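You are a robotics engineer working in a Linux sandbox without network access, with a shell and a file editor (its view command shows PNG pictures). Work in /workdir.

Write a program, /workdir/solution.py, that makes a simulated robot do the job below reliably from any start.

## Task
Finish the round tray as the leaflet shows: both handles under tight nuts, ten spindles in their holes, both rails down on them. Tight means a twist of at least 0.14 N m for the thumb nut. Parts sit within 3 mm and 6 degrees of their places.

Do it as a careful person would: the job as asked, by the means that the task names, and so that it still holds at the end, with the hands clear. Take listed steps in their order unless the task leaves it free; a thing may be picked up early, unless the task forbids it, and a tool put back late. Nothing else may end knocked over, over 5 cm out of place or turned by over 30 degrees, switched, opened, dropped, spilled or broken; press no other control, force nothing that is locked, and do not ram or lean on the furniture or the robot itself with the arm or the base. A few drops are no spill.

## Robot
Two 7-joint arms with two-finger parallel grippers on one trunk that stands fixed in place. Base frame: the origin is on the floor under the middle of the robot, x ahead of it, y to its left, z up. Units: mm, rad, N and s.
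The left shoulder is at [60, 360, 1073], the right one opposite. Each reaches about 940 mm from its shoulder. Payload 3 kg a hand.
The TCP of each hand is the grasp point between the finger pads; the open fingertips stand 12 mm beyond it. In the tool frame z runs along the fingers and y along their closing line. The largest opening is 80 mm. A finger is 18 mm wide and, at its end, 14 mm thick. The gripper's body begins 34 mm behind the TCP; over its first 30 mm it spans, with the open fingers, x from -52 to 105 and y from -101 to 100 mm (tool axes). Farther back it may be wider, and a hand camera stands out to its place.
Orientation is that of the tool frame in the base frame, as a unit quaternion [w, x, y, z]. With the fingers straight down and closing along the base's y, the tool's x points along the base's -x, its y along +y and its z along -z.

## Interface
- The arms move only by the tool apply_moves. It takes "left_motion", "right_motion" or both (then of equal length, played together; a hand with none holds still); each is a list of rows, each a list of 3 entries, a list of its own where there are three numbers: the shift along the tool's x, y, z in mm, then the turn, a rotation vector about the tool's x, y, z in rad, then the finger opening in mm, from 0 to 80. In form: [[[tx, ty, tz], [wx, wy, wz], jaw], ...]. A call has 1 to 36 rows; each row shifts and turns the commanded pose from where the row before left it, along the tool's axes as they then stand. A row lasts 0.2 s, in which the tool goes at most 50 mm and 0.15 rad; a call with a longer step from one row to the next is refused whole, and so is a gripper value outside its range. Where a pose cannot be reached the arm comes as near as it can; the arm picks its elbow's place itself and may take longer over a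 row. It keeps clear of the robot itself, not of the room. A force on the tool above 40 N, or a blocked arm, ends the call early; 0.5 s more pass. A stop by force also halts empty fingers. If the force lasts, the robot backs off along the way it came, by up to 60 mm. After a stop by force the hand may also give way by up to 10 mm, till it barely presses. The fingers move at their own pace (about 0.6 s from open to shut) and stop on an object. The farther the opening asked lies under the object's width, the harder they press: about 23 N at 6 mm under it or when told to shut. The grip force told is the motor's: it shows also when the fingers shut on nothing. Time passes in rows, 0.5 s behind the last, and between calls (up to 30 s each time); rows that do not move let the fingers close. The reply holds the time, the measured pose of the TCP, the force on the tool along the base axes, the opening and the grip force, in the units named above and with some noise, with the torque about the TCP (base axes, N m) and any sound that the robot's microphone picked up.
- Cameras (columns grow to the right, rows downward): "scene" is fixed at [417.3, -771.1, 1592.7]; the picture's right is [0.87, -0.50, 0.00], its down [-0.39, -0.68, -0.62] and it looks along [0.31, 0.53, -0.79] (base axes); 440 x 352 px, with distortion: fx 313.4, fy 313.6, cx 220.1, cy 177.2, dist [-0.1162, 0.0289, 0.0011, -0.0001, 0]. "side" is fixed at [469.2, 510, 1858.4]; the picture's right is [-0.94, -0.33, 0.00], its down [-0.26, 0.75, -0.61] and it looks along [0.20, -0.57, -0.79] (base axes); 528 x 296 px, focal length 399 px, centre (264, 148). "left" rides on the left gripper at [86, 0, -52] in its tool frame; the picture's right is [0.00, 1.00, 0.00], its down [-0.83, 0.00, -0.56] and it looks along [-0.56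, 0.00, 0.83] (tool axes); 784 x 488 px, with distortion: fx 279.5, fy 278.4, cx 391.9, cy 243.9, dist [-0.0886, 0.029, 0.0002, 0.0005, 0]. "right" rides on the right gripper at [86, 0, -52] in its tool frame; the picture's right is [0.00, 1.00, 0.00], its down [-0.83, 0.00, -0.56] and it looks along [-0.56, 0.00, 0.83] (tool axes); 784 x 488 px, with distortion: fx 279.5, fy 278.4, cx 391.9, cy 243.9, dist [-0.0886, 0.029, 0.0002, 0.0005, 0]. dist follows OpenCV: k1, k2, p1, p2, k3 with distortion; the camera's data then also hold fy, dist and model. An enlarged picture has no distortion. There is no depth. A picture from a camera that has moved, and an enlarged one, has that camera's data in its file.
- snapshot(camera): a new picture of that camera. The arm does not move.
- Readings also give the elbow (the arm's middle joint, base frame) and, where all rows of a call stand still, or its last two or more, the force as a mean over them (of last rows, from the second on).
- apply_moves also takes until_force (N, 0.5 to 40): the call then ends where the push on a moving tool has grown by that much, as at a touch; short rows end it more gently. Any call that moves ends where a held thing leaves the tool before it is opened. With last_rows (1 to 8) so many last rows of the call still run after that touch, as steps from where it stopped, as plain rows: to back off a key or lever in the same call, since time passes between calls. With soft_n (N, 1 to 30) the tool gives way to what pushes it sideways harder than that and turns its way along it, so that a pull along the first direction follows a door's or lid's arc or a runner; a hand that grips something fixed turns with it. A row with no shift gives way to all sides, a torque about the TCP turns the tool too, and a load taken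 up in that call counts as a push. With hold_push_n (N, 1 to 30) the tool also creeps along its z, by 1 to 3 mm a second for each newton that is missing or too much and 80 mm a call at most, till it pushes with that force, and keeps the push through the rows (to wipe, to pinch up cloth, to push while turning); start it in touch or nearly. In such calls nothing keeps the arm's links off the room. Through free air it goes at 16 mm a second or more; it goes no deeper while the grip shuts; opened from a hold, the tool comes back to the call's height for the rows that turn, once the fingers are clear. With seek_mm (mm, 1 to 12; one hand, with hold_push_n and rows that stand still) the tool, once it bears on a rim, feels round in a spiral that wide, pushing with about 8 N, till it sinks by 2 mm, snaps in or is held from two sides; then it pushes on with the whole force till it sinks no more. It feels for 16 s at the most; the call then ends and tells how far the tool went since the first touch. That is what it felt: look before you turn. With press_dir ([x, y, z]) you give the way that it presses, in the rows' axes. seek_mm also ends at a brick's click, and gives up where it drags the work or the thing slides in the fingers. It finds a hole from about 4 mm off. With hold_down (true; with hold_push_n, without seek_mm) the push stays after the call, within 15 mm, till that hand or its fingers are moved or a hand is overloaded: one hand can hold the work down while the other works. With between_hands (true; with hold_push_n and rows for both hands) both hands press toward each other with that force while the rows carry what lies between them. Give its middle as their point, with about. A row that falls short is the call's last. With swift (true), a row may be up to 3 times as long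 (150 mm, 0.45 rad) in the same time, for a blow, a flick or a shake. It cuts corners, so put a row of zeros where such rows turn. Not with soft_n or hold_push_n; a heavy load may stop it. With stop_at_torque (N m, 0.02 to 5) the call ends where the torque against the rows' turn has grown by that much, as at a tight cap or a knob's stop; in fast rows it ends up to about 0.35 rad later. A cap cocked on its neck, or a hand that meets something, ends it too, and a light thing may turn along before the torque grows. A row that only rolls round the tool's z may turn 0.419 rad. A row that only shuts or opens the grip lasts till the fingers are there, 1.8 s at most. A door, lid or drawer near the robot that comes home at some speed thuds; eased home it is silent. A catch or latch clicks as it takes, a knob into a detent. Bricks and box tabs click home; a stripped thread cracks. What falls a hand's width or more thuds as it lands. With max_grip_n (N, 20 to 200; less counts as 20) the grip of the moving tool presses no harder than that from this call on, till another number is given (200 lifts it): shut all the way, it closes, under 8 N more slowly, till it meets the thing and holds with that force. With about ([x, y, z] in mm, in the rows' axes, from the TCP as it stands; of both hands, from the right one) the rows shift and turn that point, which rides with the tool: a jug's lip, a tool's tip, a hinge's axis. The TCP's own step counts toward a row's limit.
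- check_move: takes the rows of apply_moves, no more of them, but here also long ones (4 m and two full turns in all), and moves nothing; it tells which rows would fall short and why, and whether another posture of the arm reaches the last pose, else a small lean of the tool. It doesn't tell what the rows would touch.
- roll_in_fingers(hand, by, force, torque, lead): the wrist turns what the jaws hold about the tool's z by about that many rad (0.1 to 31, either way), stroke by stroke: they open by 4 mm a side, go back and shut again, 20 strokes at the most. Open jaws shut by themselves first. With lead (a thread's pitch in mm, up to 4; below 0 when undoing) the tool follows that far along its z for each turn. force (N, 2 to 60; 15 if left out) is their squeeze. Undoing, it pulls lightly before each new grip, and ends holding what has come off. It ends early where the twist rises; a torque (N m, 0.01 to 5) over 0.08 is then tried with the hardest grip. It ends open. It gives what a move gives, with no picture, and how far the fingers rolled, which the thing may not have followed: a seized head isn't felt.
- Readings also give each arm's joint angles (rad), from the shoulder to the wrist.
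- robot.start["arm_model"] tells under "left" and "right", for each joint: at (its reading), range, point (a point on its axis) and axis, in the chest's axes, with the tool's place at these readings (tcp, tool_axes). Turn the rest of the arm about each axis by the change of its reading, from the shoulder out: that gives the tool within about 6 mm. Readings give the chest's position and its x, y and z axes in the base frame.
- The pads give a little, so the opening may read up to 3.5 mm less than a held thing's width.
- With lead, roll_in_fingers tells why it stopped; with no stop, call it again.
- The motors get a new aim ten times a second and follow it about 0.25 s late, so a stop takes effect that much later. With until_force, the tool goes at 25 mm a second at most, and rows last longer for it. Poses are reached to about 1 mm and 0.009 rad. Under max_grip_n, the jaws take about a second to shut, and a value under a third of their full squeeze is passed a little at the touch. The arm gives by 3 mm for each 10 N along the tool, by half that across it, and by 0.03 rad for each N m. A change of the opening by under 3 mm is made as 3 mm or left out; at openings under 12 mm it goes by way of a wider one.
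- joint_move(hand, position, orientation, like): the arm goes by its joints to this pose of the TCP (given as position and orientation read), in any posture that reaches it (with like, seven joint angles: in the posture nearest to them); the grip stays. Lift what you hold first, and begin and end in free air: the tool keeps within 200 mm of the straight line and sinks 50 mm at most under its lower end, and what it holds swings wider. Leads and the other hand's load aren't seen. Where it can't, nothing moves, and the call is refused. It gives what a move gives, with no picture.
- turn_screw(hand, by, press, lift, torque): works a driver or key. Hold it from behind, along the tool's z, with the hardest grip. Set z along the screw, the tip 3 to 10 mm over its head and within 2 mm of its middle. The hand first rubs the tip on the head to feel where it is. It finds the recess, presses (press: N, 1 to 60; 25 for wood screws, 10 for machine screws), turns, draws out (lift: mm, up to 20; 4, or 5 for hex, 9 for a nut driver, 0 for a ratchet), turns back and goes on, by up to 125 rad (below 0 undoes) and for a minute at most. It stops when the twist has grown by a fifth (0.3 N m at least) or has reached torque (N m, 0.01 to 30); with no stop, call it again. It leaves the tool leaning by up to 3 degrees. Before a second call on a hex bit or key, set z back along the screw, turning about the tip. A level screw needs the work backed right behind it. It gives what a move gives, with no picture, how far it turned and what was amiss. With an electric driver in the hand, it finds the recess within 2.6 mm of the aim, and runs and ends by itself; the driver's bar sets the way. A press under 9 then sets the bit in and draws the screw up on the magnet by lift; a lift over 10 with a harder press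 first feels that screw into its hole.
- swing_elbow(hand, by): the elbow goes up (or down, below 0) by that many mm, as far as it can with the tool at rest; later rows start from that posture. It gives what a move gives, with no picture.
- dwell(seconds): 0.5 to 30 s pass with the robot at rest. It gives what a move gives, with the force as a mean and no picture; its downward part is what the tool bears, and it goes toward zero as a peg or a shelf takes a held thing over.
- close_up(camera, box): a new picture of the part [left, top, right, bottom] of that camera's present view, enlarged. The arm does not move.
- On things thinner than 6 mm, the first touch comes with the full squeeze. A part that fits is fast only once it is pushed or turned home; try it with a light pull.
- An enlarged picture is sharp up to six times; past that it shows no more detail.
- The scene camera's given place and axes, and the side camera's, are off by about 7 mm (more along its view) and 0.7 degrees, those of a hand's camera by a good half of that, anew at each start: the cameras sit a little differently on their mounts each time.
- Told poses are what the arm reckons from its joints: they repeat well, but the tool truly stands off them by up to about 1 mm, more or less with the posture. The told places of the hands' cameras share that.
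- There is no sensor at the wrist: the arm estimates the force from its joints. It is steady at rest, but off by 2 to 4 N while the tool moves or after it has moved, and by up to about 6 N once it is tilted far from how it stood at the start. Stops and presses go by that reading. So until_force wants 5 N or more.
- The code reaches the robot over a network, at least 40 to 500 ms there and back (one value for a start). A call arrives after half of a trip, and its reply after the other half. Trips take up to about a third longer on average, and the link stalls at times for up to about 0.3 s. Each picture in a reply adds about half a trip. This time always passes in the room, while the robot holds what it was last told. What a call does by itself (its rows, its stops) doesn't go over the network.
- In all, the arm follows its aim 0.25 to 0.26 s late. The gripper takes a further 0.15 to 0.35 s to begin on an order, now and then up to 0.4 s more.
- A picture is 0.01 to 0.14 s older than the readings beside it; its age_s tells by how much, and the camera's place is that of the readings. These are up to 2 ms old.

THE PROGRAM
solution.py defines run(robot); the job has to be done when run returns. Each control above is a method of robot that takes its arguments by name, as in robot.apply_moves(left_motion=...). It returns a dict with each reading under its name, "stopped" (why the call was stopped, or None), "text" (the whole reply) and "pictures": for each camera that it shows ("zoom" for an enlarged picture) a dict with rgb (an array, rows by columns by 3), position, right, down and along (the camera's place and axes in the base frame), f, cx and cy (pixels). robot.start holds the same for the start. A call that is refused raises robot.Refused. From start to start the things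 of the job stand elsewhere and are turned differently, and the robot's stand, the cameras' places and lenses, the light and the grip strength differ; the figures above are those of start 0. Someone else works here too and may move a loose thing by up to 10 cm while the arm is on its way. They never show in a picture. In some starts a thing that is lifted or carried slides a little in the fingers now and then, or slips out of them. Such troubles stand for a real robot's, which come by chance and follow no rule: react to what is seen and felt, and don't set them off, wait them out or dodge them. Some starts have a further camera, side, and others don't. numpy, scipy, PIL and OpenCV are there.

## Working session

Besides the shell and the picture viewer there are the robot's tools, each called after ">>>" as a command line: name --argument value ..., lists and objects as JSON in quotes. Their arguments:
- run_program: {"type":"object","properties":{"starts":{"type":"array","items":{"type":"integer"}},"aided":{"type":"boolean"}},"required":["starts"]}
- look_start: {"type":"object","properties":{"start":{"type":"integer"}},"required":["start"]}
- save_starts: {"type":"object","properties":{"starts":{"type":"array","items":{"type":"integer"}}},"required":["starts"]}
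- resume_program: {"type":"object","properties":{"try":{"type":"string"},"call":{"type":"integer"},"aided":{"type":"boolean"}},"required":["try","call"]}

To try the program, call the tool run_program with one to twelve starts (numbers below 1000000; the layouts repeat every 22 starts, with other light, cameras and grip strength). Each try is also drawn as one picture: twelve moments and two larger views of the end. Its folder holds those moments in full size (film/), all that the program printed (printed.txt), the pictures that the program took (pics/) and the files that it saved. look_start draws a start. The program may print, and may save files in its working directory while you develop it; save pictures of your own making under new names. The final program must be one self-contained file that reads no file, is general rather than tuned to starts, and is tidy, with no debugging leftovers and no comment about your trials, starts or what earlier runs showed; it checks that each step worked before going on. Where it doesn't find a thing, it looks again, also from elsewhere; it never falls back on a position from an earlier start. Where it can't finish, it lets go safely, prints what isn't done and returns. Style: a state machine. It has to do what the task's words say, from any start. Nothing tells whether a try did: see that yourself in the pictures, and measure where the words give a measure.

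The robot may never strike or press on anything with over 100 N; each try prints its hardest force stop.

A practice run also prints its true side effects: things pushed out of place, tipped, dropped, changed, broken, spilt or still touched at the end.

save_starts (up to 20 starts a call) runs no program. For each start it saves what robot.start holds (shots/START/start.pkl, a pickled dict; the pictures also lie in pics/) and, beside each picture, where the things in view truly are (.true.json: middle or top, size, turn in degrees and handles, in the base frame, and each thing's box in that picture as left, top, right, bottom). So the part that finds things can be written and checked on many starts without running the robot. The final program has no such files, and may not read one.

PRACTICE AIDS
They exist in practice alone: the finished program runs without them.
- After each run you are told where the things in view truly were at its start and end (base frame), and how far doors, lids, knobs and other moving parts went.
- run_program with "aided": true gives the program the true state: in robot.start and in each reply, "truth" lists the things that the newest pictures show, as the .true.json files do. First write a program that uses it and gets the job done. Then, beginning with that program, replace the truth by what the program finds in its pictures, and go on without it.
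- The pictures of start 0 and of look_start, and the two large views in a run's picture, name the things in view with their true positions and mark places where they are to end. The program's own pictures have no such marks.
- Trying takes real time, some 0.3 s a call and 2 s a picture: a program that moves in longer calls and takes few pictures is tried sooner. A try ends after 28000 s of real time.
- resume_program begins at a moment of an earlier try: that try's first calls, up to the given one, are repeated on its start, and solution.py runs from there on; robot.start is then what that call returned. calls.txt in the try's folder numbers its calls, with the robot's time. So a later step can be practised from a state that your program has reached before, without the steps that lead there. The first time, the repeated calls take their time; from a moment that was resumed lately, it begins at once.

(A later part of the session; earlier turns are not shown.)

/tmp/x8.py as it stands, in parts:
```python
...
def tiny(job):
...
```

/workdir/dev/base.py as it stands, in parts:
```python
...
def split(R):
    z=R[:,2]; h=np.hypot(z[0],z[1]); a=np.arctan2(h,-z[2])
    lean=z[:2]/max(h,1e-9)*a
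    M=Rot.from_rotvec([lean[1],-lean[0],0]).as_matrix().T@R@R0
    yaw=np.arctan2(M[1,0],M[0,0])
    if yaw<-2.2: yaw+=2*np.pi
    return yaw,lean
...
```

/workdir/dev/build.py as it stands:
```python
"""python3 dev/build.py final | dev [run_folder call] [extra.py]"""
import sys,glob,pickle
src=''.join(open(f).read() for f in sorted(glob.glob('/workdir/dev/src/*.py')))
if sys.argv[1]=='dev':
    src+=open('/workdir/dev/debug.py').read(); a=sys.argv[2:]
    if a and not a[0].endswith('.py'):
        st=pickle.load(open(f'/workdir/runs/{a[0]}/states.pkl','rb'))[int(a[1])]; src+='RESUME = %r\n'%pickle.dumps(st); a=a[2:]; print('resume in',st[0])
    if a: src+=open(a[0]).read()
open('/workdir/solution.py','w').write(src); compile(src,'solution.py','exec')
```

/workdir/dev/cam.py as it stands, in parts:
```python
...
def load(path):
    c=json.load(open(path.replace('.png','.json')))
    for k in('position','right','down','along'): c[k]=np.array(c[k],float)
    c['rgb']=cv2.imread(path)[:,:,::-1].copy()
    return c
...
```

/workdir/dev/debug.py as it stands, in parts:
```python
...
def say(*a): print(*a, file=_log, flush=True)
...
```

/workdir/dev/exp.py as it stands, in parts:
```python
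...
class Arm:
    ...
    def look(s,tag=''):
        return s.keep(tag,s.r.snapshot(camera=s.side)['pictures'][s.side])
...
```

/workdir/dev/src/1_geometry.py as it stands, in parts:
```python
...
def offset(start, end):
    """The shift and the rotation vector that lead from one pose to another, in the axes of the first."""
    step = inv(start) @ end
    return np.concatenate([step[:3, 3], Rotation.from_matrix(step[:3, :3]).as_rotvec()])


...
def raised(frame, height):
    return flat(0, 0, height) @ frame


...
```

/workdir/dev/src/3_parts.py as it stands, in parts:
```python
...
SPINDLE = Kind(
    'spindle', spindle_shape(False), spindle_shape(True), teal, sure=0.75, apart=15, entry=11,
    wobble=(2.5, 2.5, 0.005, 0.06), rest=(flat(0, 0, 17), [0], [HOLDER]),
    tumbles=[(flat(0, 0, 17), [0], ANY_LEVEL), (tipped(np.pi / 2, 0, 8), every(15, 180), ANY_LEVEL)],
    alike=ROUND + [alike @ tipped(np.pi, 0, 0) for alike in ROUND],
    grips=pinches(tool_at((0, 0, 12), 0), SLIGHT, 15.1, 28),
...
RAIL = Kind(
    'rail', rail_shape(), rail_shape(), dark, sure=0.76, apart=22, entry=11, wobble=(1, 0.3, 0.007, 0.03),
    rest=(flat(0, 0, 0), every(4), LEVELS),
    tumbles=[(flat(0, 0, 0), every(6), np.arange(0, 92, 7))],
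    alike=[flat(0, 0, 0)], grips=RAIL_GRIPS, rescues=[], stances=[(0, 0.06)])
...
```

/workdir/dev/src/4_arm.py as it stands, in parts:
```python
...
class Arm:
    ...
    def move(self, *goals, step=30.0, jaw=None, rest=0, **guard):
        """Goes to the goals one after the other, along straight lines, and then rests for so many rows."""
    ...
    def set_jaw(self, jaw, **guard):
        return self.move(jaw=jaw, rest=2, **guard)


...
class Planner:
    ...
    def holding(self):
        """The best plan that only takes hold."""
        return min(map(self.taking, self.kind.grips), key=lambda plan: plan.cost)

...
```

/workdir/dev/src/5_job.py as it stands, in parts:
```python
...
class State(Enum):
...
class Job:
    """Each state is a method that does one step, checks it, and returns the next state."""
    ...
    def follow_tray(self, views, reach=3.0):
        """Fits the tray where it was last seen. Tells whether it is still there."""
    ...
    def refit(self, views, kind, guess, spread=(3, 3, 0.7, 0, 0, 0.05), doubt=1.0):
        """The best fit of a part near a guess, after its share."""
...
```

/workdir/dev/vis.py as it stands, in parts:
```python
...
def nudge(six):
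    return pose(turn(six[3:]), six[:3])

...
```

```bash
cd /workdir; cat > /tmp/an44.py <<'E'
import pickle,glob,numpy as np,sys
np.set_printoptions(precision=2,suppress=True,linewidth=200)
for d in sys.argv[1:]:
    R=pickle.load(open('/workdir/runs/'+d+'/rec.pkl','rb')); print(d,len(R))
    print(' '.join('%.1f%s'%((r['d']['tool']-r['g']['tool'])[2,3] if 'd' in r else np.nan,'' if abs(r['g']['w']-R[0]['g']['w'])<.25 else 'w') for r in R), R[-1]['bad'])
    for r in R[-2:]:
        b=r['base']; s='%2d h=%5.2f '%(r['n'],r.get('h',np.nan))
        for k in 'agdo':
            if k in r:
                n=r[k]; s+=' %s[%s w%.1f fz%.1f%s%s]'%(k,(n['tool']-b)[:3,3].round(1),n['w'],n['f'][2],' H' if n['h'] else '',' S' if n['stop'] else '')
        print(s,r.get('bad'))
E
python3 /tmp/an44.py 044_start48; python3 - <<'E'
import pickle,numpy as np
np.set_printoptions(precision=2,suppress=True,linewidth=200)
T=pickle.load(open('/workdir/runs/044_start48/tiny.pkl','rb'))
for k in range(0,len(T),14):
    B=T[k+1:k+14]; print(B[1][:3])
    P=np.array([b[4][:3,3] for b in B]); print(' dx',np.diff(P[:,0]),'\n dy',np.diff(P[:,1]),'\n dz',np.diff(P[:,2]),'\n fz',np.array([b[5][2] for b in B]))
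E
```

```text
044_start48 32
2.3 3.1 2.2w 2.1 1.0 0.9 0.9 0.9w 2.3 1.9 1.0 0.9 1.3 3.1 1.8 0.9 1.2 0.7 0.9 0.8 2.8 1.6 2.5 0.6 0.8 2.1 1.0w 0.9w 3.0w 1.8w 1.9w 0.9w seen
30 h= 2.33  a[[-0.3 -0.5  0.4] w25.5 fz-1.5] g[[-0.4 -0.6  0.4] w20.6 fz0.0] d[[ 0.3 -0.4  2.3] w20.6 fz-0.5] o[[ 0.3 -0.4  2.3] w25.5 fz-0.1] 
31 h= 0.88  a[[ 0.1 -0.3  0.4] w25.5 fz0.8] g[[ 0.1 -0.1  0.5] w20.6 fz0.6] d[[ 0.1 -0.4  1.4] w20.6 fz-0.7] o[[ 0.1 -0.4  1.4] w25.5 fz-0.2] seen
(0.1, 1, 2)
 dx [0.  0.  0.  0.  0.  0.  0.1 0.1 0.  0.  0.  0. ] 
 dy [ 0.   0.   0.   0.   0.   0.  -0.1  0.1  0.   0.   0.   0. ] 
 dz [ 0.   0.   0.   0.   0.   0.  -0.5 -0.2  0.   0.   0.   0. ] 
 fz [-1.1 -1.  -1.1 -1.  -1.1 -1.  -1.  -0.9 -1.  -0.9 -0.9 -0.9 -0.9]
(0.2, 1, 2)
 dx [ 0.   0.   0.   0.   0.   0.   0.   0.   0.   0.  -0.1  0.1] 
 dy [ 0.   0.   0.   0.3  0.  -0.1  0.1 -0.1  0.1 -0.1 -0.1  0.2] 
 dz [ 0.1  0.   0.  -1.3  0.   0.   0.   0.  -0.5  0.  -0.1 -1.1] 
 fz [-0.8 -0.8 -0.7 -0.7 -0.7 -0.6 -0.6 -0.7 -0.6 -1.1 -1.1 -1.1 -1.3]
(0.4, 1, 2)
 dx [ 0.1  0.  -0.4  0.   0.   0.   0.   0.2  0.   0.   0.2  0. ] 
 dy [ 0.   0.  -0.1  0.  -0.1  0.   0.  -0.1  0.   0.   0.2  0. ] 
 dz [ 0.1  0.  -1.3  0.  -1.1  0.1  0.  -1.2  0.1  0.  -1.1  0. ] 
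 fz [-0.8 -0.9 -0.9 -0.3 -0.4 -0.8 -0.8 -0.9 -0.9 -0.9 -1.   0.3  0.3]
(0.1, 3, 2)
 dx [ 0.   0.   0.   0.   0.  -0.1  0.   0.   0.   0.   0.   0. ] 
 dy [ 0.   0.2  0.   0.   0.  -0.3  0.   0.   0.   0.1  0.   0. ] 
 dz [ 0.  -0.9  0.   0.   0.  -1.3  0.   0.   0.  -1.  -0.1  0. ] 
 fz [-0.5 -0.6 -0.7 -0.8 -0.7 -0.7  0.   0.   0.   0.   0.2  0.1  0.1]
(0.2, 1, 0)
 dx [ 0.   0.  -0.1  0.   0.   0.   0.   0.   0.3  0.   0.   0. ] 
 dy [ 0.   0.   0.1  0.   0.   0.   0.   0.  -0.1 -0.1  0.   0. ] 
 dz [ 0.1 -0.1 -1.2  0.1  0.   0.   0.   0.  -1.4  0.2  0.   0. ] 
 fz [0.7 0.7 0.8 0.3 0.2 0.2 0.2 0.2 0.2 1.  1.  1.  1. ]
```

```bash
cd /workdir; cat > /tmp/x9.py <<'E'
REC = []; rng = np.random.default_rng(int(time.time() * 1000) % 1000003)
def cycles(job):
    arm = job.arm; last = {}; rd = arm.read
    def read(reply, aim=None): last.update(h='heard' in reply['text'], f=np.array(reply['right_ft_force']), t=np.array(reply['right_ft_torque']), want=aim); rd(reply, aim)
    arm.read = read; job.seat.filled = False
    def note(): return dict(tool=arm.tool.copy(), w=arm.width, stop=arm.stopped, call=_n['calls'], **last)
    def state():
        v = [job.look()]; job.seat.filled = True; there = job.follow_tray(v); job.seat.filled = False
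        sh, T = job.refit(v, RAIL, job.tray @ job.seat.place, (1, 1, 2, .04, .04, .01)); o = offset(job.tray @ job.seat.place, T)
        return sh > .68 and norm(o[:3]) < 2.4 and norm(o[3:5]) < 0.04, T, sh
    good, T, sh = state(); say('FIRST', good, sh); rel = arm.tool.copy(); base = job.tray @ job.seat.place @ job.plan.grip.tool; w0 = arm.width; w0 = None
    for n in range(NMAX - len(REC) if good else 0):
        r = dict(n=n, base=base); REC.append(r); goal = base.copy(); goal[:2, 3] = base[:2, 3] + np.clip((rel - base)[:2, 3], -.5, .5)
        for k in range(3):
            arm.move(raised(goal, 0 if k == 0 else 1.5), goal, step=1.5, rest=2, jaw=26)
            if abs(offset(goal, arm.tool)[1]) < 0.35 and abs(offset(goal, arm.tool)[5]) < .006: break
        r['a'] = note(); arm.set_jaw(0); r['g'] = note(); g = arm.tool.copy(); w0 = w0 or arm.width
        bad = 'regrip' if not job.holding() or arm.stopped or last['h'] or r['a']['h'] or r['a']['stop'] else ''
        if not bad and abs(arm.width - w0) > 0.25:
            arm.set_jaw(26); good, T, sh = state(); r['T'] = T; r['bad'] = 'odd' if good else 'hung'; pickle.dump(REC, open('rec.pkl', 'wb'))
            if good: continue
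            say('BAD', n, 'hung'); break
        if not bad:
            h = r['h'] = rng.uniform(*SPAN); at = base @ nudge(offset(base, g) * (1, 0, 1, 1, 1, 0))
            arm.move(raised(at, h + 1.5), raised(at, h), step=1.0, rest=2); r['d'] = note()
            bad = 'held' if not job.holding() or arm.stopped or last['h'] else ''
        if not bad:
            rel = arm.tool.copy(); arm.set_jaw(26); r['o'] = note()
            bad = 'open' if last['h'] or arm.stopped else ''
        if not bad and (n % 5 == 4 or abs((arm.tool - rel)[2, 3]) > .25):
            good, T, sh = state(); r['T'] = T; bad = '' if good else 'seen'
        r['bad'] = bad; pickle.dump(REC, open('rec.pkl', 'wb'))
        if bad: say('BAD', n, bad); job.look(); break
    del arm.read; arm.set_jaw(32)
SPAN, NMAX = (0.5, 2.8), 90
_review = Job.review
def review(self, views):
    _review(self, views)
    for s in self.seats[:12]: s.done = True
Job.review = review
_missing = Job.missing
Job.missing = lambda self, kind: _missing(self, kind) if kind in (SPINDLE, RAIL) or self.seat is None else 0
def HOOK(job, state):
    if state is State.CHOOSE and not job.seats[0].done:
        for s in job.seats[:12]: s.done = True
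    if state is State.CHECK and job.seat.kind is RAIL:
        cycles(job)
        if len(REC) >= NMAX: return None
    if _n['calls'] > 1100 or state is State.INSPECT or job.searches > 2: return None
    return state
E
python3 dev/build.py dev /tmp/x9.py
```

```text
(no output)
```

>>> run_program --starts '[29,31,32,33,36,47,48,52]' --aided true

```text
start 29: the program ran to its end; ended at 411 s after 215 calls; force stops 0; side effects: none; picture: runs/045_start29/film.png
truly, at the start (base frame, mm): rose tray board middle [762.0, -270.0, 747.0], turned -92.0 degrees; spindle middle [867.0, 103.0, 758.0], turned -91.0 degrees; spindle middle [866.0, 38.0, 758.0], turned -91.0 degrees; spindle middle [865.0, -27.0, 758.0], turned -91.0 degrees; spindle middle [812.0, 103.0, 758.0], turned -91.0 degrees; spindle middle [811.0, 38.0, 758.0], turned -91.0 degrees; spindle middle [810.0, -27.0, 758.0], turned -91.0 degrees; spindle middle [757.0, 104.0, 758.0], turned -91.0 degrees; spindle middle [756.0, 39.0, 758.0], turned -91.0 degrees; spindle middle [755.0, -26.0, 758.0], turned -91.0 degrees; spindle middle [702.0, 105.0, 758.0], turned -91.0 degrees; curved rail middle [757.0, -505.0, 736.0], turned 4.0 degrees; bow handle middle [765.0, -612.0, 748.0], turned -86.0 degrees; curved rail middle [761.0, -557.0, 736.0], turned 4.0 degrees; bow handle middle [768.0, -657.0, 748.0], turned -86.0 degrees; thumb nut middle [649.0, 115.0, 739.0], turned -1.0 degrees
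truly, at the end (base frame, mm): rose tray board middle [762.0, -265.0, 747.0], turned -95.0 degrees; spindle middle [632.0, -206.0, 777.0], turned 129.0 degrees; spindle middle [620.0, -253.0, 777.0], turned 158.0 degrees; spindle middle [645.0, -348.0, 777.0], turned -165.0 degrees; spindle middle [624.0, -303.0, 777.0], turned 161.0 degrees; spindle middle [707.0, 42.0, 758.0], turned -90.0 degrees; spindle middle [707.0, -23.0, 758.0], turned -90.0 degrees; spindle middle [652.0, 106.0, 758.0], turned -90.0 degrees; spindle middle [661.0, -164.0, 777.0], turned 142.0 degrees; spindle middle [652.0, -23.0, 758.0], turned -90.0 degrees; spindle middle [597.0, 106.0, 758.0], turned -90.0 degrees; curved rail middle [638.0, -255.0, 801.0], turned 85.0 degrees; bow handle middle [765.0, -612.0, 748.0], turned -86.0 degrees; curved rail middle [761.0, -557.0, 736.0], turned 4.0 degrees; bow handle middle [768.0, -657.0, 748.0], turned -86.0 degrees; thumb nut middle [545.0, 117.0, 739.0], turned 0.0 degrees

start 31: the program ran to its end; ended at 1193 s after 676 calls; force stops 0; side effects: gt spindle2 on the floor; gt spindle6 on the floor; picture: runs/045_start31/film.png
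truly, at the start (base frame, mm): rose tray board middle [747.0, -255.0, 747.0], turned -91.0 degrees; spindle middle [870.0, 100.0, 758.0], turned -90.0 degrees; spindle middle [870.0, 35.0, 758.0], turned -90.0 degrees; spindle middle [870.0, -30.0, 758.0], turned -90.0 degrees; spindle middle [815.0, 100.0, 758.0], turned -90.0 degrees; spindle middle [815.0, 35.0, 758.0], turned -90.0 degrees; spindle middle [815.0, -30.0, 758.0], turned -90.0 degrees; spindle middle [760.0, 100.0, 758.0], turned -90.0 degrees; spindle middle [760.0, 35.0, 758.0], turned -90.0 degrees; spindle middle [760.0, -30.0, 758.0], turned -90.0 degrees; spindle middle [705.0, 100.0, 758.0], turned -90.0 degrees; curved rail middle [760.0, -493.0, 736.0], turned 6.0 degrees; bow handle middle [772.0, -600.0, 748.0], turned -84.0 degrees; curved rail middle [766.0, -545.0, 736.0], turned 6.0 degrees; bow handle middle [776.0, -645.0, 748.0], turned -84.0 degrees; thumb nut middle [652.0, 110.0, 739.0], turned 0.0 degrees
truly, at the end (base frame, mm): rose tray board middle [786.0, -269.0, 747.0], turned -87.0 degrees; spindle middle [834.0, -344.0, 768.0], turned 73.0 degrees; spindle middle [689.0, -296.0, 768.0], turned -149.0 degrees; spindle middle [514.0, -789.0, 8.0], turned -21.0 degrees; spindle middle [758.0, -377.0, 768.0], turned -84.0 degrees; spindle middle [705.0, 36.0, 758.0], turned -90.0 degrees; spindle middle [597.0, -229.0, 728.0], turned -34.0 degrees; spindle middle [394.0, -247.0, 8.0], turned -67.0 degrees; spindle middle [884.0, -216.0, 768.0], turned 171.0 degrees; spindle middle [650.0, -29.0, 758.0], turned -89.0 degrees; spindle middle [682.0, -381.0, 780.0], turned -138.0 degrees; curved rail middle [765.0, -489.0, 736.0], turned -170.0 degrees; bow handle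 middle [772.0, -600.0, 748.0], turned -84.0 degrees; curved rail middle [766.0, -545.0, 736.0], turned 6.0 degrees; bow handle middle [776.0, -645.0, 748.0], turned -84.0 degrees; thumb nut middle [546.0, 112.0, 739.0], turned -1.0 degrees
Not done: near spindle 2, near spindle 5, near rail.

start 32: the program ran to its end; ended at 390 s after 225 calls; force stops 0; side effects: none; picture: runs/045_start32/film.png
truly, at the start (base frame, mm): rose tray board middle [768.0, -259.0, 747.0], turned -87.0 degrees; spindle middle [870.0, 100.0, 758.0], turned -90.0 degrees; spindle middle [870.0, 35.0, 758.0], turned -90.0 degrees; spindle middle [870.0, -30.0, 758.0], turned -90.0 degrees; spindle middle [815.0, 100.0, 758.0], turned -90.0 degrees; spindle middle [815.0, 35.0, 758.0], turned -90.0 degrees; spindle middle [815.0, -30.0, 758.0], turned -90.0 degrees; spindle middle [760.0, 100.0, 758.0], turned -90.0 degrees; spindle middle [760.0, 35.0, 758.0], turned -90.0 degrees; spindle middle [760.0, -30.0, 758.0], turned -90.0 degrees; spindle middle [705.0, 100.0, 758.0], turned -90.0 degrees; curved rail middle [756.0, -494.0, 736.0], turned -2.0 degrees; bow handle middle [752.0, -601.0, 748.0], turned -92.0 degrees; curved rail middle [754.0, -546.0, 736.0], turned -2.0 degrees; bow handle middle [750.0, -646.0, 748.0], turned -92.0 degrees; thumb nut middle [652.0, 110.0, 739.0], turned 0.0 degrees
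truly, at the end (base frame, mm): rose tray board middle [768.0, -256.0, 747.0], turned -89.0 degrees; spindle middle [633.0, -210.0, 777.0], turned 135.0 degrees; spindle middle [625.0, -259.0, 777.0], turned -126.0 degrees; spindle middle [660.0, -350.0, 777.0], turned -104.0 degrees; spindle middle [634.0, -307.0, 777.0], turned 168.0 degrees; spindle middle [708.0, 37.0, 758.0], turned -90.0 degrees; spindle middle [708.0, -27.0, 758.0], turned -90.0 degrees; spindle middle [653.0, 101.0, 758.0], turned -90.0 degrees; spindle middle [657.0, -166.0, 777.0], turned -156.0 degrees; spindle middle [653.0, -27.0, 758.0], turned -90.0 degrees; spindle middle [598.0, 102.0, 758.0], turned -90.0 degrees; curved rail middle [643.0, -258.0, 801.0], turned 91.0 degrees; bow handle middle [752.0, -601.0, 748.0], turned -92.0 degrees; curved rail middle [754.0, -546.0, 736.0], turned -2.0 degrees; bow handle middle [750.0, -646.0, 748.0], turned -92.0 degrees; thumb nut middle [548.0, 113.0, 739.0], turned -1.0 degrees

start 33: the program ran to its end; ended at 1040 s after 506 calls; force stops 0; side effects: gt spindle1 on the floor; gt spindle3 on the floor; gt spindle7 on the floor; picture: runs/045_start33/film.png
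truly, at the start (base frame, mm): rose tray board middle [745.0, -261.0, 747.0], turned -93.0 degrees; spindle middle [870.0, 100.0, 758.0], turned -90.0 degrees; spindle middle [870.0, 35.0, 758.0], turned -90.0 degrees; spindle middle [870.0, -30.0, 758.0], turned -90.0 degrees; spindle middle [815.0, 100.0, 758.0], turned -90.0 degrees; spindle middle [815.0, 35.0, 758.0], turned -90.0 degrees; spindle middle [815.0, -30.0, 758.0], turned -90.0 degrees; spindle middle [760.0, 100.0, 758.0], turned -90.0 degrees; spindle middle [760.0, 35.0, 758.0], turned -90.0 degrees; spindle middle [760.0, -30.0, 758.0], turned -90.0 degrees; spindle middle [705.0, 100.0, 758.0], turned -90.0 degrees; curved rail middle [761.0, -493.0, 736.0], turned 1.0 degrees; bow handle middle [763.0, -601.0, 748.0], turned -89.0 degrees; curved rail middle [762.0, -545.0, 736.0], turned 1.0 degrees; bow handle middle [765.0, -646.0, 748.0], turned -89.0 degrees; thumb nut middle [652.0, 110.0, 739.0], turned 0.0 degrees
truly, at the end (base frame, mm): rose tray board middle [744.0, -262.0, 747.0], turned -95.0 degrees; spindle middle [744.0, -184.0, 768.0], turned 131.0 degrees; spindle middle [651.0, -180.0, 8.0], turned 175.0 degrees; spindle middle [719.0, -462.0, 737.0], turned -56.0 degrees; spindle middle [644.0, 105.0, 8.0], turned -68.0 degrees; spindle middle [710.0, 37.0, 758.0], turned -90.0 degrees; spindle middle [594.0, -379.0, 728.0], turned 100.0 degrees; spindle middle [642.0, -162.0, 777.0], turned -110.0 degrees; spindle middle [231.0, 155.0, 8.0], turned -171.0 degrees; spindle middle [655.0, -27.0, 758.0], turned -90.0 degrees; spindle middle [600.0, 102.0, 758.0], turned -90.0 degrees; curved rail middle [641.0, -255.0, 767.0], turned 115.0 degrees; bow handle middle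 [763.0, -601.0, 748.0], turned -89.0 degrees; curved rail middle [762.0, -545.0, 736.0], turned 1.0 degrees; bow handle middle [765.0, -646.0, 748.0], turned -89.0 degrees; thumb nut middle [549.0, 113.0, 739.0], turned -1.0 degrees
Not done: near rail.

start 36: the program ran to its end; ended at 595 s after 337 calls; force stops 0; side effects: none; picture: runs/045_start36/film.png
truly, at the start (base frame, mm): rose tray board middle [754.0, -260.0, 747.0], turned -87.0 degrees; spindle middle [872.0, 106.0, 758.0], turned -91.0 degrees; spindle middle [871.0, 41.0, 758.0], turned -91.0 degrees; spindle middle [869.0, -24.0, 758.0], turned -91.0 degrees; spindle middle [817.0, 107.0, 758.0], turned -91.0 degrees; spindle middle [816.0, 42.0, 758.0], turned -91.0 degrees; spindle middle [814.0, -23.0, 758.0], turned -91.0 degrees; spindle middle [762.0, 108.0, 758.0], turned -91.0 degrees; spindle middle [761.0, 43.0, 758.0], turned -91.0 degrees; spindle middle [760.0, -22.0, 758.0], turned -91.0 degrees; spindle middle [707.0, 109.0, 758.0], turned -91.0 degrees; curved rail middle [758.0, -501.0, 736.0], turned -3.0 degrees; bow handle middle [753.0, -609.0, 748.0], turned -93.0 degrees; curved rail middle [756.0, -553.0, 736.0], turned -3.0 degrees; bow handle middle [751.0, -653.0, 748.0], turned -93.0 degrees; thumb nut middle [654.0, 120.0, 739.0], turned -1.0 degrees
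truly, at the end (base frame, mm): rose tray board middle [753.0, -259.0, 747.0], turned -88.0 degrees; spindle middle [621.0, -220.0, 781.0], turned 133.0 degrees; spindle middle [610.0, -268.0, 779.0], turned 137.0 degrees; spindle middle [639.0, -362.0, 782.0], turned -166.0 degrees; spindle middle [617.0, -317.0, 780.0], turned 137.0 degrees; spindle middle [703.0, 43.0, 758.0], turned -92.0 degrees; spindle middle [701.0, -21.0, 758.0], turned -92.0 degrees; spindle middle [651.0, 110.0, 758.0], turned -92.0 degrees; spindle middle [788.0, -300.0, 768.0], turned 39.0 degrees; spindle middle [646.0, -20.0, 758.0], turned -92.0 degrees; spindle middle [596.0, 112.0, 758.0], turned -92.0 degrees; curved rail middle [629.0, -274.0, 808.0], turned 82.0 degrees; bow handle middle [753.0, -609.0, 748.0], turned -93.0 degrees; curved rail middle [756.0, -553.0, 736.0], turned -3.0 degrees; bow handle middle [751.0, -653.0, 748.0], turned -93.0 degrees; thumb nut middle [545.0, 125.0, 739.0], turned -3.0 degrees
Not done: near rail.

start 47: the program ran to its end; ended at 534 s after 301 calls; force stops 0; side effects: none; picture: runs/045_start47/film.png
truly, at the start (base frame, mm): rose tray board middle [772.0, -266.0, 747.0], turned -93.0 degrees; spindle middle [870.0, 100.0, 758.0], turned -90.0 degrees; spindle middle [870.0, 35.0, 758.0], turned -90.0 degrees; spindle middle [870.0, -30.0, 758.0], turned -90.0 degrees; spindle middle [815.0, 100.0, 758.0], turned -90.0 degrees; spindle middle [815.0, 35.0, 758.0], turned -90.0 degrees; spindle middle [815.0, -30.0, 758.0], turned -90.0 degrees; spindle middle [760.0, 100.0, 758.0], turned -90.0 degrees; spindle middle [760.0, 35.0, 758.0], turned -90.0 degrees; spindle middle [760.0, -30.0,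 758.0], turned -90.0 degrees; spindle middle [705.0, 100.0, 758.0], turned -90.0 degrees; curved rail middle [773.0, -496.0, 736.0], turned 2.0 degrees; bow handle middle [777.0, -603.0, 748.0], turned -88.0 degrees; curved rail middle [775.0, -548.0, 736.0], turned 2.0 degrees; bow handle middle [778.0, -648.0, 748.0], turned -88.0 degrees; thumb nut middle [652.0, 110.0, 739.0], turned 0.0 degrees
truly, at the end (base frame, mm): rose tray board middle [767.0, -269.0, 747.0], turned -90.0 degrees; spindle middle [592.0, -213.0, 728.0], turned -48.0 degrees; spindle middle [621.0, -271.0, 778.0], turned 166.0 degrees; spindle middle [603.0, -427.0, 728.0], turned 27.0 degrees; spindle middle [632.0, -318.0, 777.0], turned 135.0 degrees; spindle middle [709.0, 36.0, 758.0], turned -92.0 degrees; spindle middle [707.0, -29.0, 758.0], turned -92.0 degrees; spindle middle [656.0, 102.0, 758.0], turned -92.0 degrees; spindle middle [688.0, -180.0, 768.0], turned 80.0 degrees; spindle middle [652.0, -27.0, 758.0], turned -92.0 degrees; spindle middle [601.0, 104.0, 758.0], turned -92.0 degrees; curved rail middle [635.0, -263.0, 769.0], turned 124.0 degrees; bow handle middle [777.0, -603.0, 748.0], turned -88.0 degrees; curved rail middle [775.0, -548.0, 736.0], turned 2.0 degrees; bow handle middle [778.0, -648.0, 748.0], turned -88.0 degrees; thumb nut middle [551.0, 117.0, 739.0], turned -3.0 degrees
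Not done: near rail.

start 48: the program ran to its end; ended at 852 s after 403 calls; force stops 0; side effects: gt spindle3 on the floor; gt rail1 on the floor; picture: runs/045_start48/film.png
truly, at the start (base frame, mm): rose tray board middle [757.0, -264.0, 747.0], turned -95.0 degrees; spindle middle [870.0, 100.0, 758.0], turned -90.0 degrees; spindle middle [870.0, 35.0, 758.0], turned -90.0 degrees; spindle middle [870.0, -30.0, 758.0], turned -90.0 degrees; spindle middle [815.0, 100.0, 758.0], turned -90.0 degrees; spindle middle [815.0, 35.0, 758.0], turned -90.0 degrees; spindle middle [815.0, -30.0, 758.0], turned -90.0 degrees; spindle middle [760.0, 100.0, 758.0], turned -90.0 degrees; spindle middle [760.0, 35.0, 758.0], turned -90.0 degrees; spindle middle [760.0, -30.0, 758.0], turned -90.0 degrees; spindle middle [705.0, 100.0, 758.0], turned -90.0 degrees; curved rail middle [765.0, -497.0, 736.0], turned 0.0 degrees; bow handle middle [765.0, -605.0, 748.0], turned -90.0 degrees; curved rail middle [765.0, -549.0, 736.0], turned 0.0 degrees; bow handle middle [765.0, -650.0, 748.0], turned -90.0 degrees; thumb nut middle [652.0, 110.0, 739.0], turned 0.0 degrees
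truly, at the end (base frame, mm): rose tray board middle [750.0, -265.0, 747.0], turned -93.0 degrees; spindle middle [626.0, -207.0, 788.0], turned 151.0 degrees; spindle middle [950.0, -335.0, 728.0], turned -5.0 degrees; spindle middle [562.0, -366.0, 728.0], turned 105.0 degrees; spindle middle [-43.0, -460.0, 8.0], turned 104.0 degrees; spindle middle [710.0, 36.0, 758.0], turned -91.0 degrees; spindle middle [709.0, -28.0, 758.0], turned -91.0 degrees; spindle middle [656.0, 102.0, 758.0], turned -91.0 degrees; spindle middle [650.0, -172.0, 781.0], turned -110.0 degrees; spindle middle [654.0, -28.0, 758.0], turned -91.0 degrees; spindle middle [601.0, 103.0, 758.0], turned -91.0 degrees; curved rail middle [795.0, -492.0, 736.0], turned 0.0 degrees; bow handle middle [765.0, -605.0, 748.0], turned -90.0 degrees; curved rail middle [98.0, -459.0, 7.0], turned -91.0 degrees; bow handle middle [765.0, -650.0, 748.0], turned -90.0 degrees; thumb nut middle [550.0, 115.0, 739.0], turned -2.0 degrees
Not done: near spindle 2, near spindle 4, near spindle 5, near rail.

start 52: the program ran to its end; ended at 1842 s after 867 calls; force stops 0; side effects: none; picture: runs/045_start52/film.png
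truly, at the start (base frame, mm): rose tray board middle [768.0, -271.0, 747.0], turned -92.0 degrees; spindle middle [866.0, 98.0, 758.0], turned -87.0 degrees; spindle middle [869.0, 34.0, 758.0], turned -87.0 degrees; spindle middle [872.0, -31.0, 758.0], turned -87.0 degrees; spindle middle [811.0, 96.0, 758.0], turned -87.0 degrees; spindle middle [814.0, 31.0, 758.0], turned -87.0 degrees; spindle middle [817.0, -34.0, 758.0], turned -87.0 degrees; spindle middle [756.0, 93.0, 758.0], turned -87.0 degrees; spindle middle [759.0, 28.0, 758.0], turned -87.0 degrees; spindle middle [762.0, -37.0, 758.0], turned -87.0 degrees; spindle middle [701.0, 91.0, 758.0], turned -87.0 degrees; curved rail middle [779.0, -500.0, 736.0], turned -1.0 degrees; bow handle middle [777.0, -608.0, 748.0], turned -91.0 degrees; curved rail middle [778.0, -552.0, 736.0], turned -1.0 degrees; bow handle middle [777.0, -653.0, 748.0], turned -91.0 degrees; thumb nut middle [648.0, 98.0, 739.0], turned 3.0 degrees
truly, at the end (base frame, mm): rose tray board middle [766.0, -266.0, 747.0], turned -89.0 degrees; spindle middle [590.0, -343.0, 728.0], turned -173.0 degrees; spindle middle [625.0, -271.0, 778.0], turned 169.0 degrees; spindle middle [796.0, -422.0, 728.0], turned -45.0 degrees; spindle middle [622.0, -317.0, 768.0], turned -19.0 degrees; spindle middle [713.0, 33.0, 758.0], turned -88.0 degrees; spindle middle [630.0, -221.0, 777.0], turned -105.0 degrees; spindle middle [612.0, -168.0, 728.0], turned -98.0 degrees; spindle middle [897.0, -56.0, 728.0], turned -114.0 degrees; spindle middle [661.0, -35.0, 758.0], turned -87.0 degrees; spindle middle [601.0, 93.0, 758.0], turned -88.0 degrees; curved rail middle [646.0, -270.0, 798.0], turned 92.0 degrees; bow handle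 middle [777.0, -608.0, 748.0], turned -91.0 degrees; curved rail middle [778.0, -552.0, 736.0], turned -1.0 degrees; bow handle middle [777.0, -653.0, 748.0], turned -91.0 degrees; thumb nut middle [549.0, 101.0, 739.0], turned 2.0 degrees
Not done: near rail.
```

```bash
cd /workdir; for s in 29 31 32 33 36 47 48 52; do echo == $s; grep -E "FIRST|BAD|Traceback" runs/045_start$s/debug.txt | tr '\n' '|'; echo; [ -f runs/045_start$s/rec.pkl ] && python3 /tmp/an44.py 045_start$s; done; tail -12 runs/045_start29/debug.txt | cut -c1-170
```

```text
== 29
FIRST True 0.9656357388316151|BAD 2 hung|
045_start29 3
2.5 2.4 nanw hung
 1 h= 2.35  a[[ 0.7 -0.6 -0.4] w26.1 fz0.1] g[[ 0.7 -0.6 -0.4] w20.0 fz0.2] d[[-1.1 -0.2  2. ] w20.0 fz-1.0] o[[-1.1 -0.2  2. ] w26.1 fz-0.5] 
 2 h=  nan  a[[-0.8 -0.2  0.2] w26.1 fz-0.4] g[[-0.9  0.   0.1] w20.3 fz-0.7] hung
== 31
FIRST True 0.9304029304029304|BAD 1 open|FIRST False 0.47635135135135137|
045_start31 2
0.7 0.7 open
 0 h= 0.55  a[[-0.2 -0.3 -0.2] w26.0 fz0.6] g[[-0.2 -0.2 -0.2] w20.0 fz0.5] d[[-0.3 -0.4  0.5] w19.9 fz-0.4] o[[-0.2 -0.3  0.5] w25.9 fz-0.5] 
 1 h= 0.72  a[[-0.3 -0.3 -0.2] w25.9 fz-0.1] g[[-0.4 -0.3 -0.2] w20.0 fz-0.3] d[[ 0.7 -0.5  0.5] w19.9 fz-1.5] o[[ 0.7 -0.6  0.3] w26.0 fz-0.7 H] open
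== 32
FIRST True 0.9624060150375939|BAD 3 hung|
045_start32 4
2.2 1.0 1.5 nanw hung
 2 h= 2.10  a[[0.1 0.2 0.2] w25.8 fz-0.4] g[[0.1 0.3 0. ] w19.9 fz0.2] d[[-0.3  0.2  1.5] w19.9 fz-0.1] o[[-0.3  0.2  1.5] w26.0 fz-0.2] 
 3 h=  nan  a[[-0.4  0.   0.5] w26.0 fz-0.3] g[[-0.4  0.   0.3] w19.6 fz-0.4] hung
== 33
FIRST True 0.9742647058823529|BAD 6 regrip|FIRST True 0.967741935483871|BAD 0 open|
045_start33 8
1.2 1.6 2.0 1.9 2.1 0.9 nanw 1.5 open
 6 h=  nan  a[[-0.2 -0.2  0.2] w25.9 fz1.8] g[[-0.4 -0.1  0.1] w20.6 fz1.5 H] regrip
 0 h= 1.68  a[[ 0.6 -0.5  0. ] w25.9 fz0.2] g[[ 0.6 -0.4  0. ] w20.0 fz0.1] d[[-0.3 -0.2  1.5] w20.0 fz-0.1] o[[-0.3 -0.2  1.5] w25.9 fz0.2 H] open
== 36
FIRST True 0.9776951672862454|BAD 2 regrip|
045_start36 3
0.9 1.0 nan regrip
 1 h= 1.54  a[[ 0.1  0.4 -0.1] w26.2 fz-0.6] g[[ 0.1  0.5 -0.1] w20.1 fz-0.7] d[[0.  0.5 0.9] w20.1 fz-1.2] o[[0.  0.5 1. ] w26.2 fz-0.2] 
 2 h=  nan  a[[-0.1  0.4  0.2] w26.2 fz-0.1] g[[-0.1 -0.1  0.3] w20.1 fz-0.2 H] regrip
== 47
FIRST True 0.9785714285714285|BAD 1 hung|
045_start47 2
0.9 nanw hung
 0 h= 0.77  a[[ 0.1 -0.1  0.1] w26.0 fz0.8] g[[-0.  -0.3 -0. ] w20.2 fz0.9] d[[-0.2  0.1  0.9] w20.2 fz0.6] o[[-0.2  0.1  0.9] w26.2 fz0.9] 
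 1 h=  nan  a[[-0.1 -0.1  0.1] w26.2 fz0.9] g[[-0.5 -0.2  0.2] w19.8 fz1.2] hung
== 48
FIRST True 0.973384030418251|BAD 0 held|
045_start48 1
2.5 held
 0 h= 1.01  a[[ 0.2 -0.2  0.5] w26.2 fz0.9] g[[ 0.4 -0.1  1.9] w20.6 fz3.5] d[[ 0.4 -0.3  4.4] w6.6 fz0.0 H S] held
== 52
FIRST True 0.945054945054945|BAD 9 seen|FIRST True 0.9501779359430605|BAD 24 hung|FIRST True 0.9535714285714286|BAD 1 hung|
045_start52 37
2.3 2.2 1.9 1.6 1.9 1.1 1.0 1.3 2.0 2.4 2.0 1.0 0.1 2.3 1.8 2.8 2.0 2.9 1.4 1.9 1.7 0.8 2.7 0.1 1.6 0.8 0.1 2.0 1.2 1.5 2.0 nanw 1.2 1.0 nanw 1.1 nanw hung
 0 h= 0.85  a[[0.8 0.5 0.3] w26.3 fz-0.4] g[[0.8 0.5 0.2] w20.0 fz-0.2] d[[-0.5  0.4  1.3] w20.0 fz-0.4] o[[-0.5  0.4  1.3] w26.3 fz-0.7] 
 1 h=  nan  a[[-0.4  0.5 -0.1] w26.3 fz0.0] g[[-0.4  0.7  0.7] w20.4 fz2.2] hung
BAD 2 hung
  #212 t407 apply n2 [ 618.8 -264.6  810.1] y1.54 [0. 0.] f [-0.7  1.7 -0.2] w 32.2   
== CHECK call 212 t407 cpu28 near rail try1
  #213 t409 apply n4 [ 618.8 -264.2  830. ] y1.54 [0. 0.] f [-0.3  1.  -0.4] w 32.2   
  #214 t410 apply n5 [ 618.4 -264.   854.6] y1.54 [0. 0.] f [-1.4  1.1 -0.8] w 32.2   
  #215 snapshot
     fit tray v1 r3.0 0.78 [ 762.2 -267.7  760.7] d [ 0.4  2.   0.7  0.   0.  -1.4]
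       marks 0.77
     fit rail v1 r4.0 0.77 [ 619.3 -257.2  794.2] d [-0.3  1.1 -0.5 -0.1 -1.1  0.4]
     fit rail v1 r2.0 0.77 [ 619.3 -257.2  794.2] d [-0.3  1.1 -0.5 -0.1 -1.1  0.4]
     fit rail v1 r7.0 0.77 [ 619.3 -257.3  794.2] d [-0.3  1.  -0.5 -0.  -1.1  0.4]
== CHOOSE call 215 t410 cpu29 near rail try0
```

```bash
cd /workdir; cat > /tmp/an45.py <<'E'
exec(open('/workdir/dev/src/1_geometry.py').read())
import pickle,glob
np.set_printoptions(precision=2,suppress=True,linewidth=200)
D=[];G=[]
for d in sorted(glob.glob('/workdir/runs/04[345]_*/rec.pkl')):
    R=pickle.load(open(d,'rb')); tang=0; name=d.split('/')[-2]
    for i,r in enumerate(R):
        b=r['base']
        if r['n']==0: tang=0
        og=offset(b,r['g']['tool']); oa=offset(b,r['a']['tool']); dz=(r['g']['tool']-r['a']['tool'])[2,3]
        gb=r['g']['h'] or abs(r['g']['w']-R[0]['g']['w'])>.25 or dz>.45
        G.append((name,i,oa[1],oa[5]*92,oa[3]*1e3,oa[4]*1e3,dz,r['g']['w'],r['bad'],gb))
        if 'o' in r:
            od=offset(b,r['d']['tool']); t=tang+od[0]-og[0]; tang=np.clip(t,-.6,.6)
            nxt=R[i+1] if i+1<len(R) and R[i+1]['n'] else None
            D.append((name,i,og[2]-od[2],od[1],t,od[5]*92,(od[4]-og[4])*92,od[3]*33,r['bad'],nxt['bad'] if nxt else '-'))
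print('drops',len(D))
A=np.array([d[2:8] for d in D]); print('sd',A.std(0),'mean',A.mean(0))
worst=np.hypot(abs(A[:,1])+abs(A[:,3]),A[:,2]); print('worst pct',np.percentile(worst,[25,50,75,90]))
for d,w in zip(D,worst):
    if d[8] or d[9] in('hung','regrip') or w>1.45: print(d[0],d[1],np.array(d[2:8]),'worst %.2f'%w,d[8],'next',d[9])
print('regrips',len(G)); A=np.array([g[2:7] for g in G]); print('sd',A.std(0),A.mean(0))
for g in G:
    if g[-1]: print(g[0],g[1],np.array(g[2:8]),g[8])
E
python3 /tmp/an45.py
```

```text
drops 107
sd [0.87 0.38 0.35 0.31 0.08 0.09] mean [ 1.24 -0.05 -0.1  -0.01 -0.    0.  ]
worst pct [0.43 0.59 0.85 1.08]
043_start29 3 [ 0.   -0.88  0.47  0.54  0.13 -0.05] worst 1.50  next held
043_start32 3 [ 0.4   0.46 -0.79  0.2   0.   -0.05] worst 1.03 open next -
043_start33 2 [ 0.5   0.28  0.33 -0.1  -0.13  0.09] worst 0.51  next regrip
043_start52 6 [-0.3   0.65 -0.85 -0.67 -0.   -0.14] worst 1.57  next held
044_start48 31 [ 0.9  -0.16 -0.2   0.33  0.   -0.04] worst 0.53 seen next -
045_start29 1 [ 2.4   1.08 -0.13  0.24  0.    0.05] worst 1.32  next hung
045_start31 1 [ 0.7  -0.67  0.39 -0.02  0.    0.05] worst 0.79 open next -
045_start32 2 [ 1.5   0.3  -0.03 -0.61  0.   -0.  ] worst 0.91  next hung
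045_start33 5 [ 0.9   0.36  0.24  0.03 -0.   -0.1 ] worst 0.46  next regrip
045_start33 7 [ 1.5   0.27 -0.13  0.38  0.    0.04] worst 0.66 open next -
045_start36 1 [ 1.   -0.03 -0.44  0.52  0.   -0.1 ] worst 0.71  next regrip
045_start47 0 [ 0.9   0.21 -0.39  0.32  0.   -0.  ] worst 0.66  next hung
045_start52 9 [ 2.4   0.1  -0.48 -0.69  0.   -0.09] worst 0.93 seen next -
045_start52 33 [ 1.   -0.06  0.2  -0.31  0.   -0.  ] worst 0.42  next hung
045_start52 35 [ 1.1  -0.55 -0.14 -0.35  0.    0.09] worst 0.91  next hung
regrips 122
sd [0.36 0.25 2.56 2.6  0.29] [-0.04  0.05  0.16 -0.08 -0.01]
043_start33 3 [ 0.73 -0.1   2.76 -2.9  -0.1   6.9 ] regrip
043_start52 3 [-0.11 -0.21  1.44  1.39  1.3  20.4 ] 
043_start52 6 [ 0.44  0.11 -4.27 -1.33 -0.2  20.4 ] 
044_start48 2 [ 0.34 -0.45 -4.29 -1.26  0.1  20.3 ] 
044_start48 7 [ 0.14  0.33  0.1   2.83 -0.3  20.3 ] 
044_start48 26 [ 0.12 -0.07 -1.36  1.46  0.4  20.3 ] 
044_start48 27 [-0.06 -0.07 -1.36  1.46 -0.9  20.6 ] 
044_start48 28 [ 0.02  0.33  0.1   2.83  0.   20.6 ] 
044_start48 29 [ 0.04 -0.19 -4.29 -1.26  0.8  20.6 ] 
044_start48 30 [ 0.23 -0.19 -4.29 -1.26  0.   20.6 ] 
044_start48 31 [-0.15 -0.19  0.21  5.65  0.1  20.6 ] seen
045_start29 2 [ 0.78  0.24  1.39 -1.44 -0.1  20.3 ] hung
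045_start32 3 [ 0.41  0.31 -0.    0.   -0.2  19.6 ] hung
045_start33 0 [-0.45  0.29  1.51  4.21  0.8  20.  ] 
045_start33 6 [ 0.16  0.03 -2.89 -2.76 -0.1  20.6 ] regrip
045_start36 2 [ 0.07 -0.26 -4.33  4.16  0.1  20.1 ] regrip
045_start47 1 [ 0.1   0.32 -0.08 -2.83  0.1  19.8 ] hung
045_start48 0 [-0.25  0.05 -2.83  0.11  1.4  20.6 ] held
045_start52 31 [-0.05 -0.05  7.1   1.28 -0.2  20.4 ] odd
045_start52 34 [-0.16  0.47 -0.05 -2.83 -0.2  20.4 ] hung
045_start52 36 [-0.45 -0.48 -2.73  5.7   0.8  20.4 ] hung
```

```bash
cd /workdir; ls; ls dev dev/src; wc -l dev/src/*.py; ls runs | tail -20
```

```text
dev
pics
runs
shots
solution.py
start0
dev:
base.py
build.py
cam.py
debug.py
drops.py
ed.py
ev.sh
exp.py
geo1.py
geo2.py
lg.sh
lint.py
off.py
ovs.py
p1.py
p2.py
p3.py
shapes.py
sheet.py
src
src_037
src_040
src_042pre
st.sh
tmp
vis.py

dev/src:
1_geometry.py
2_vision.py
3_parts.py
4_arm.py
5_job.py
  112 dev/src/1_geometry.py
  231 dev/src/2_vision.py
  242 dev/src/3_parts.py
  186 dev/src/4_arm.py
  774 dev/src/5_job.py
 1545 total
042_start52
042_start53
042_start54
043_start29
043_start31
043_start32
043_start33
043_start36
043_start47
043_start48
043_start52
044_start48
045_start29
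045_start31
045_start32
045_start33
045_start36
045_start47
045_start48
045_start52
```

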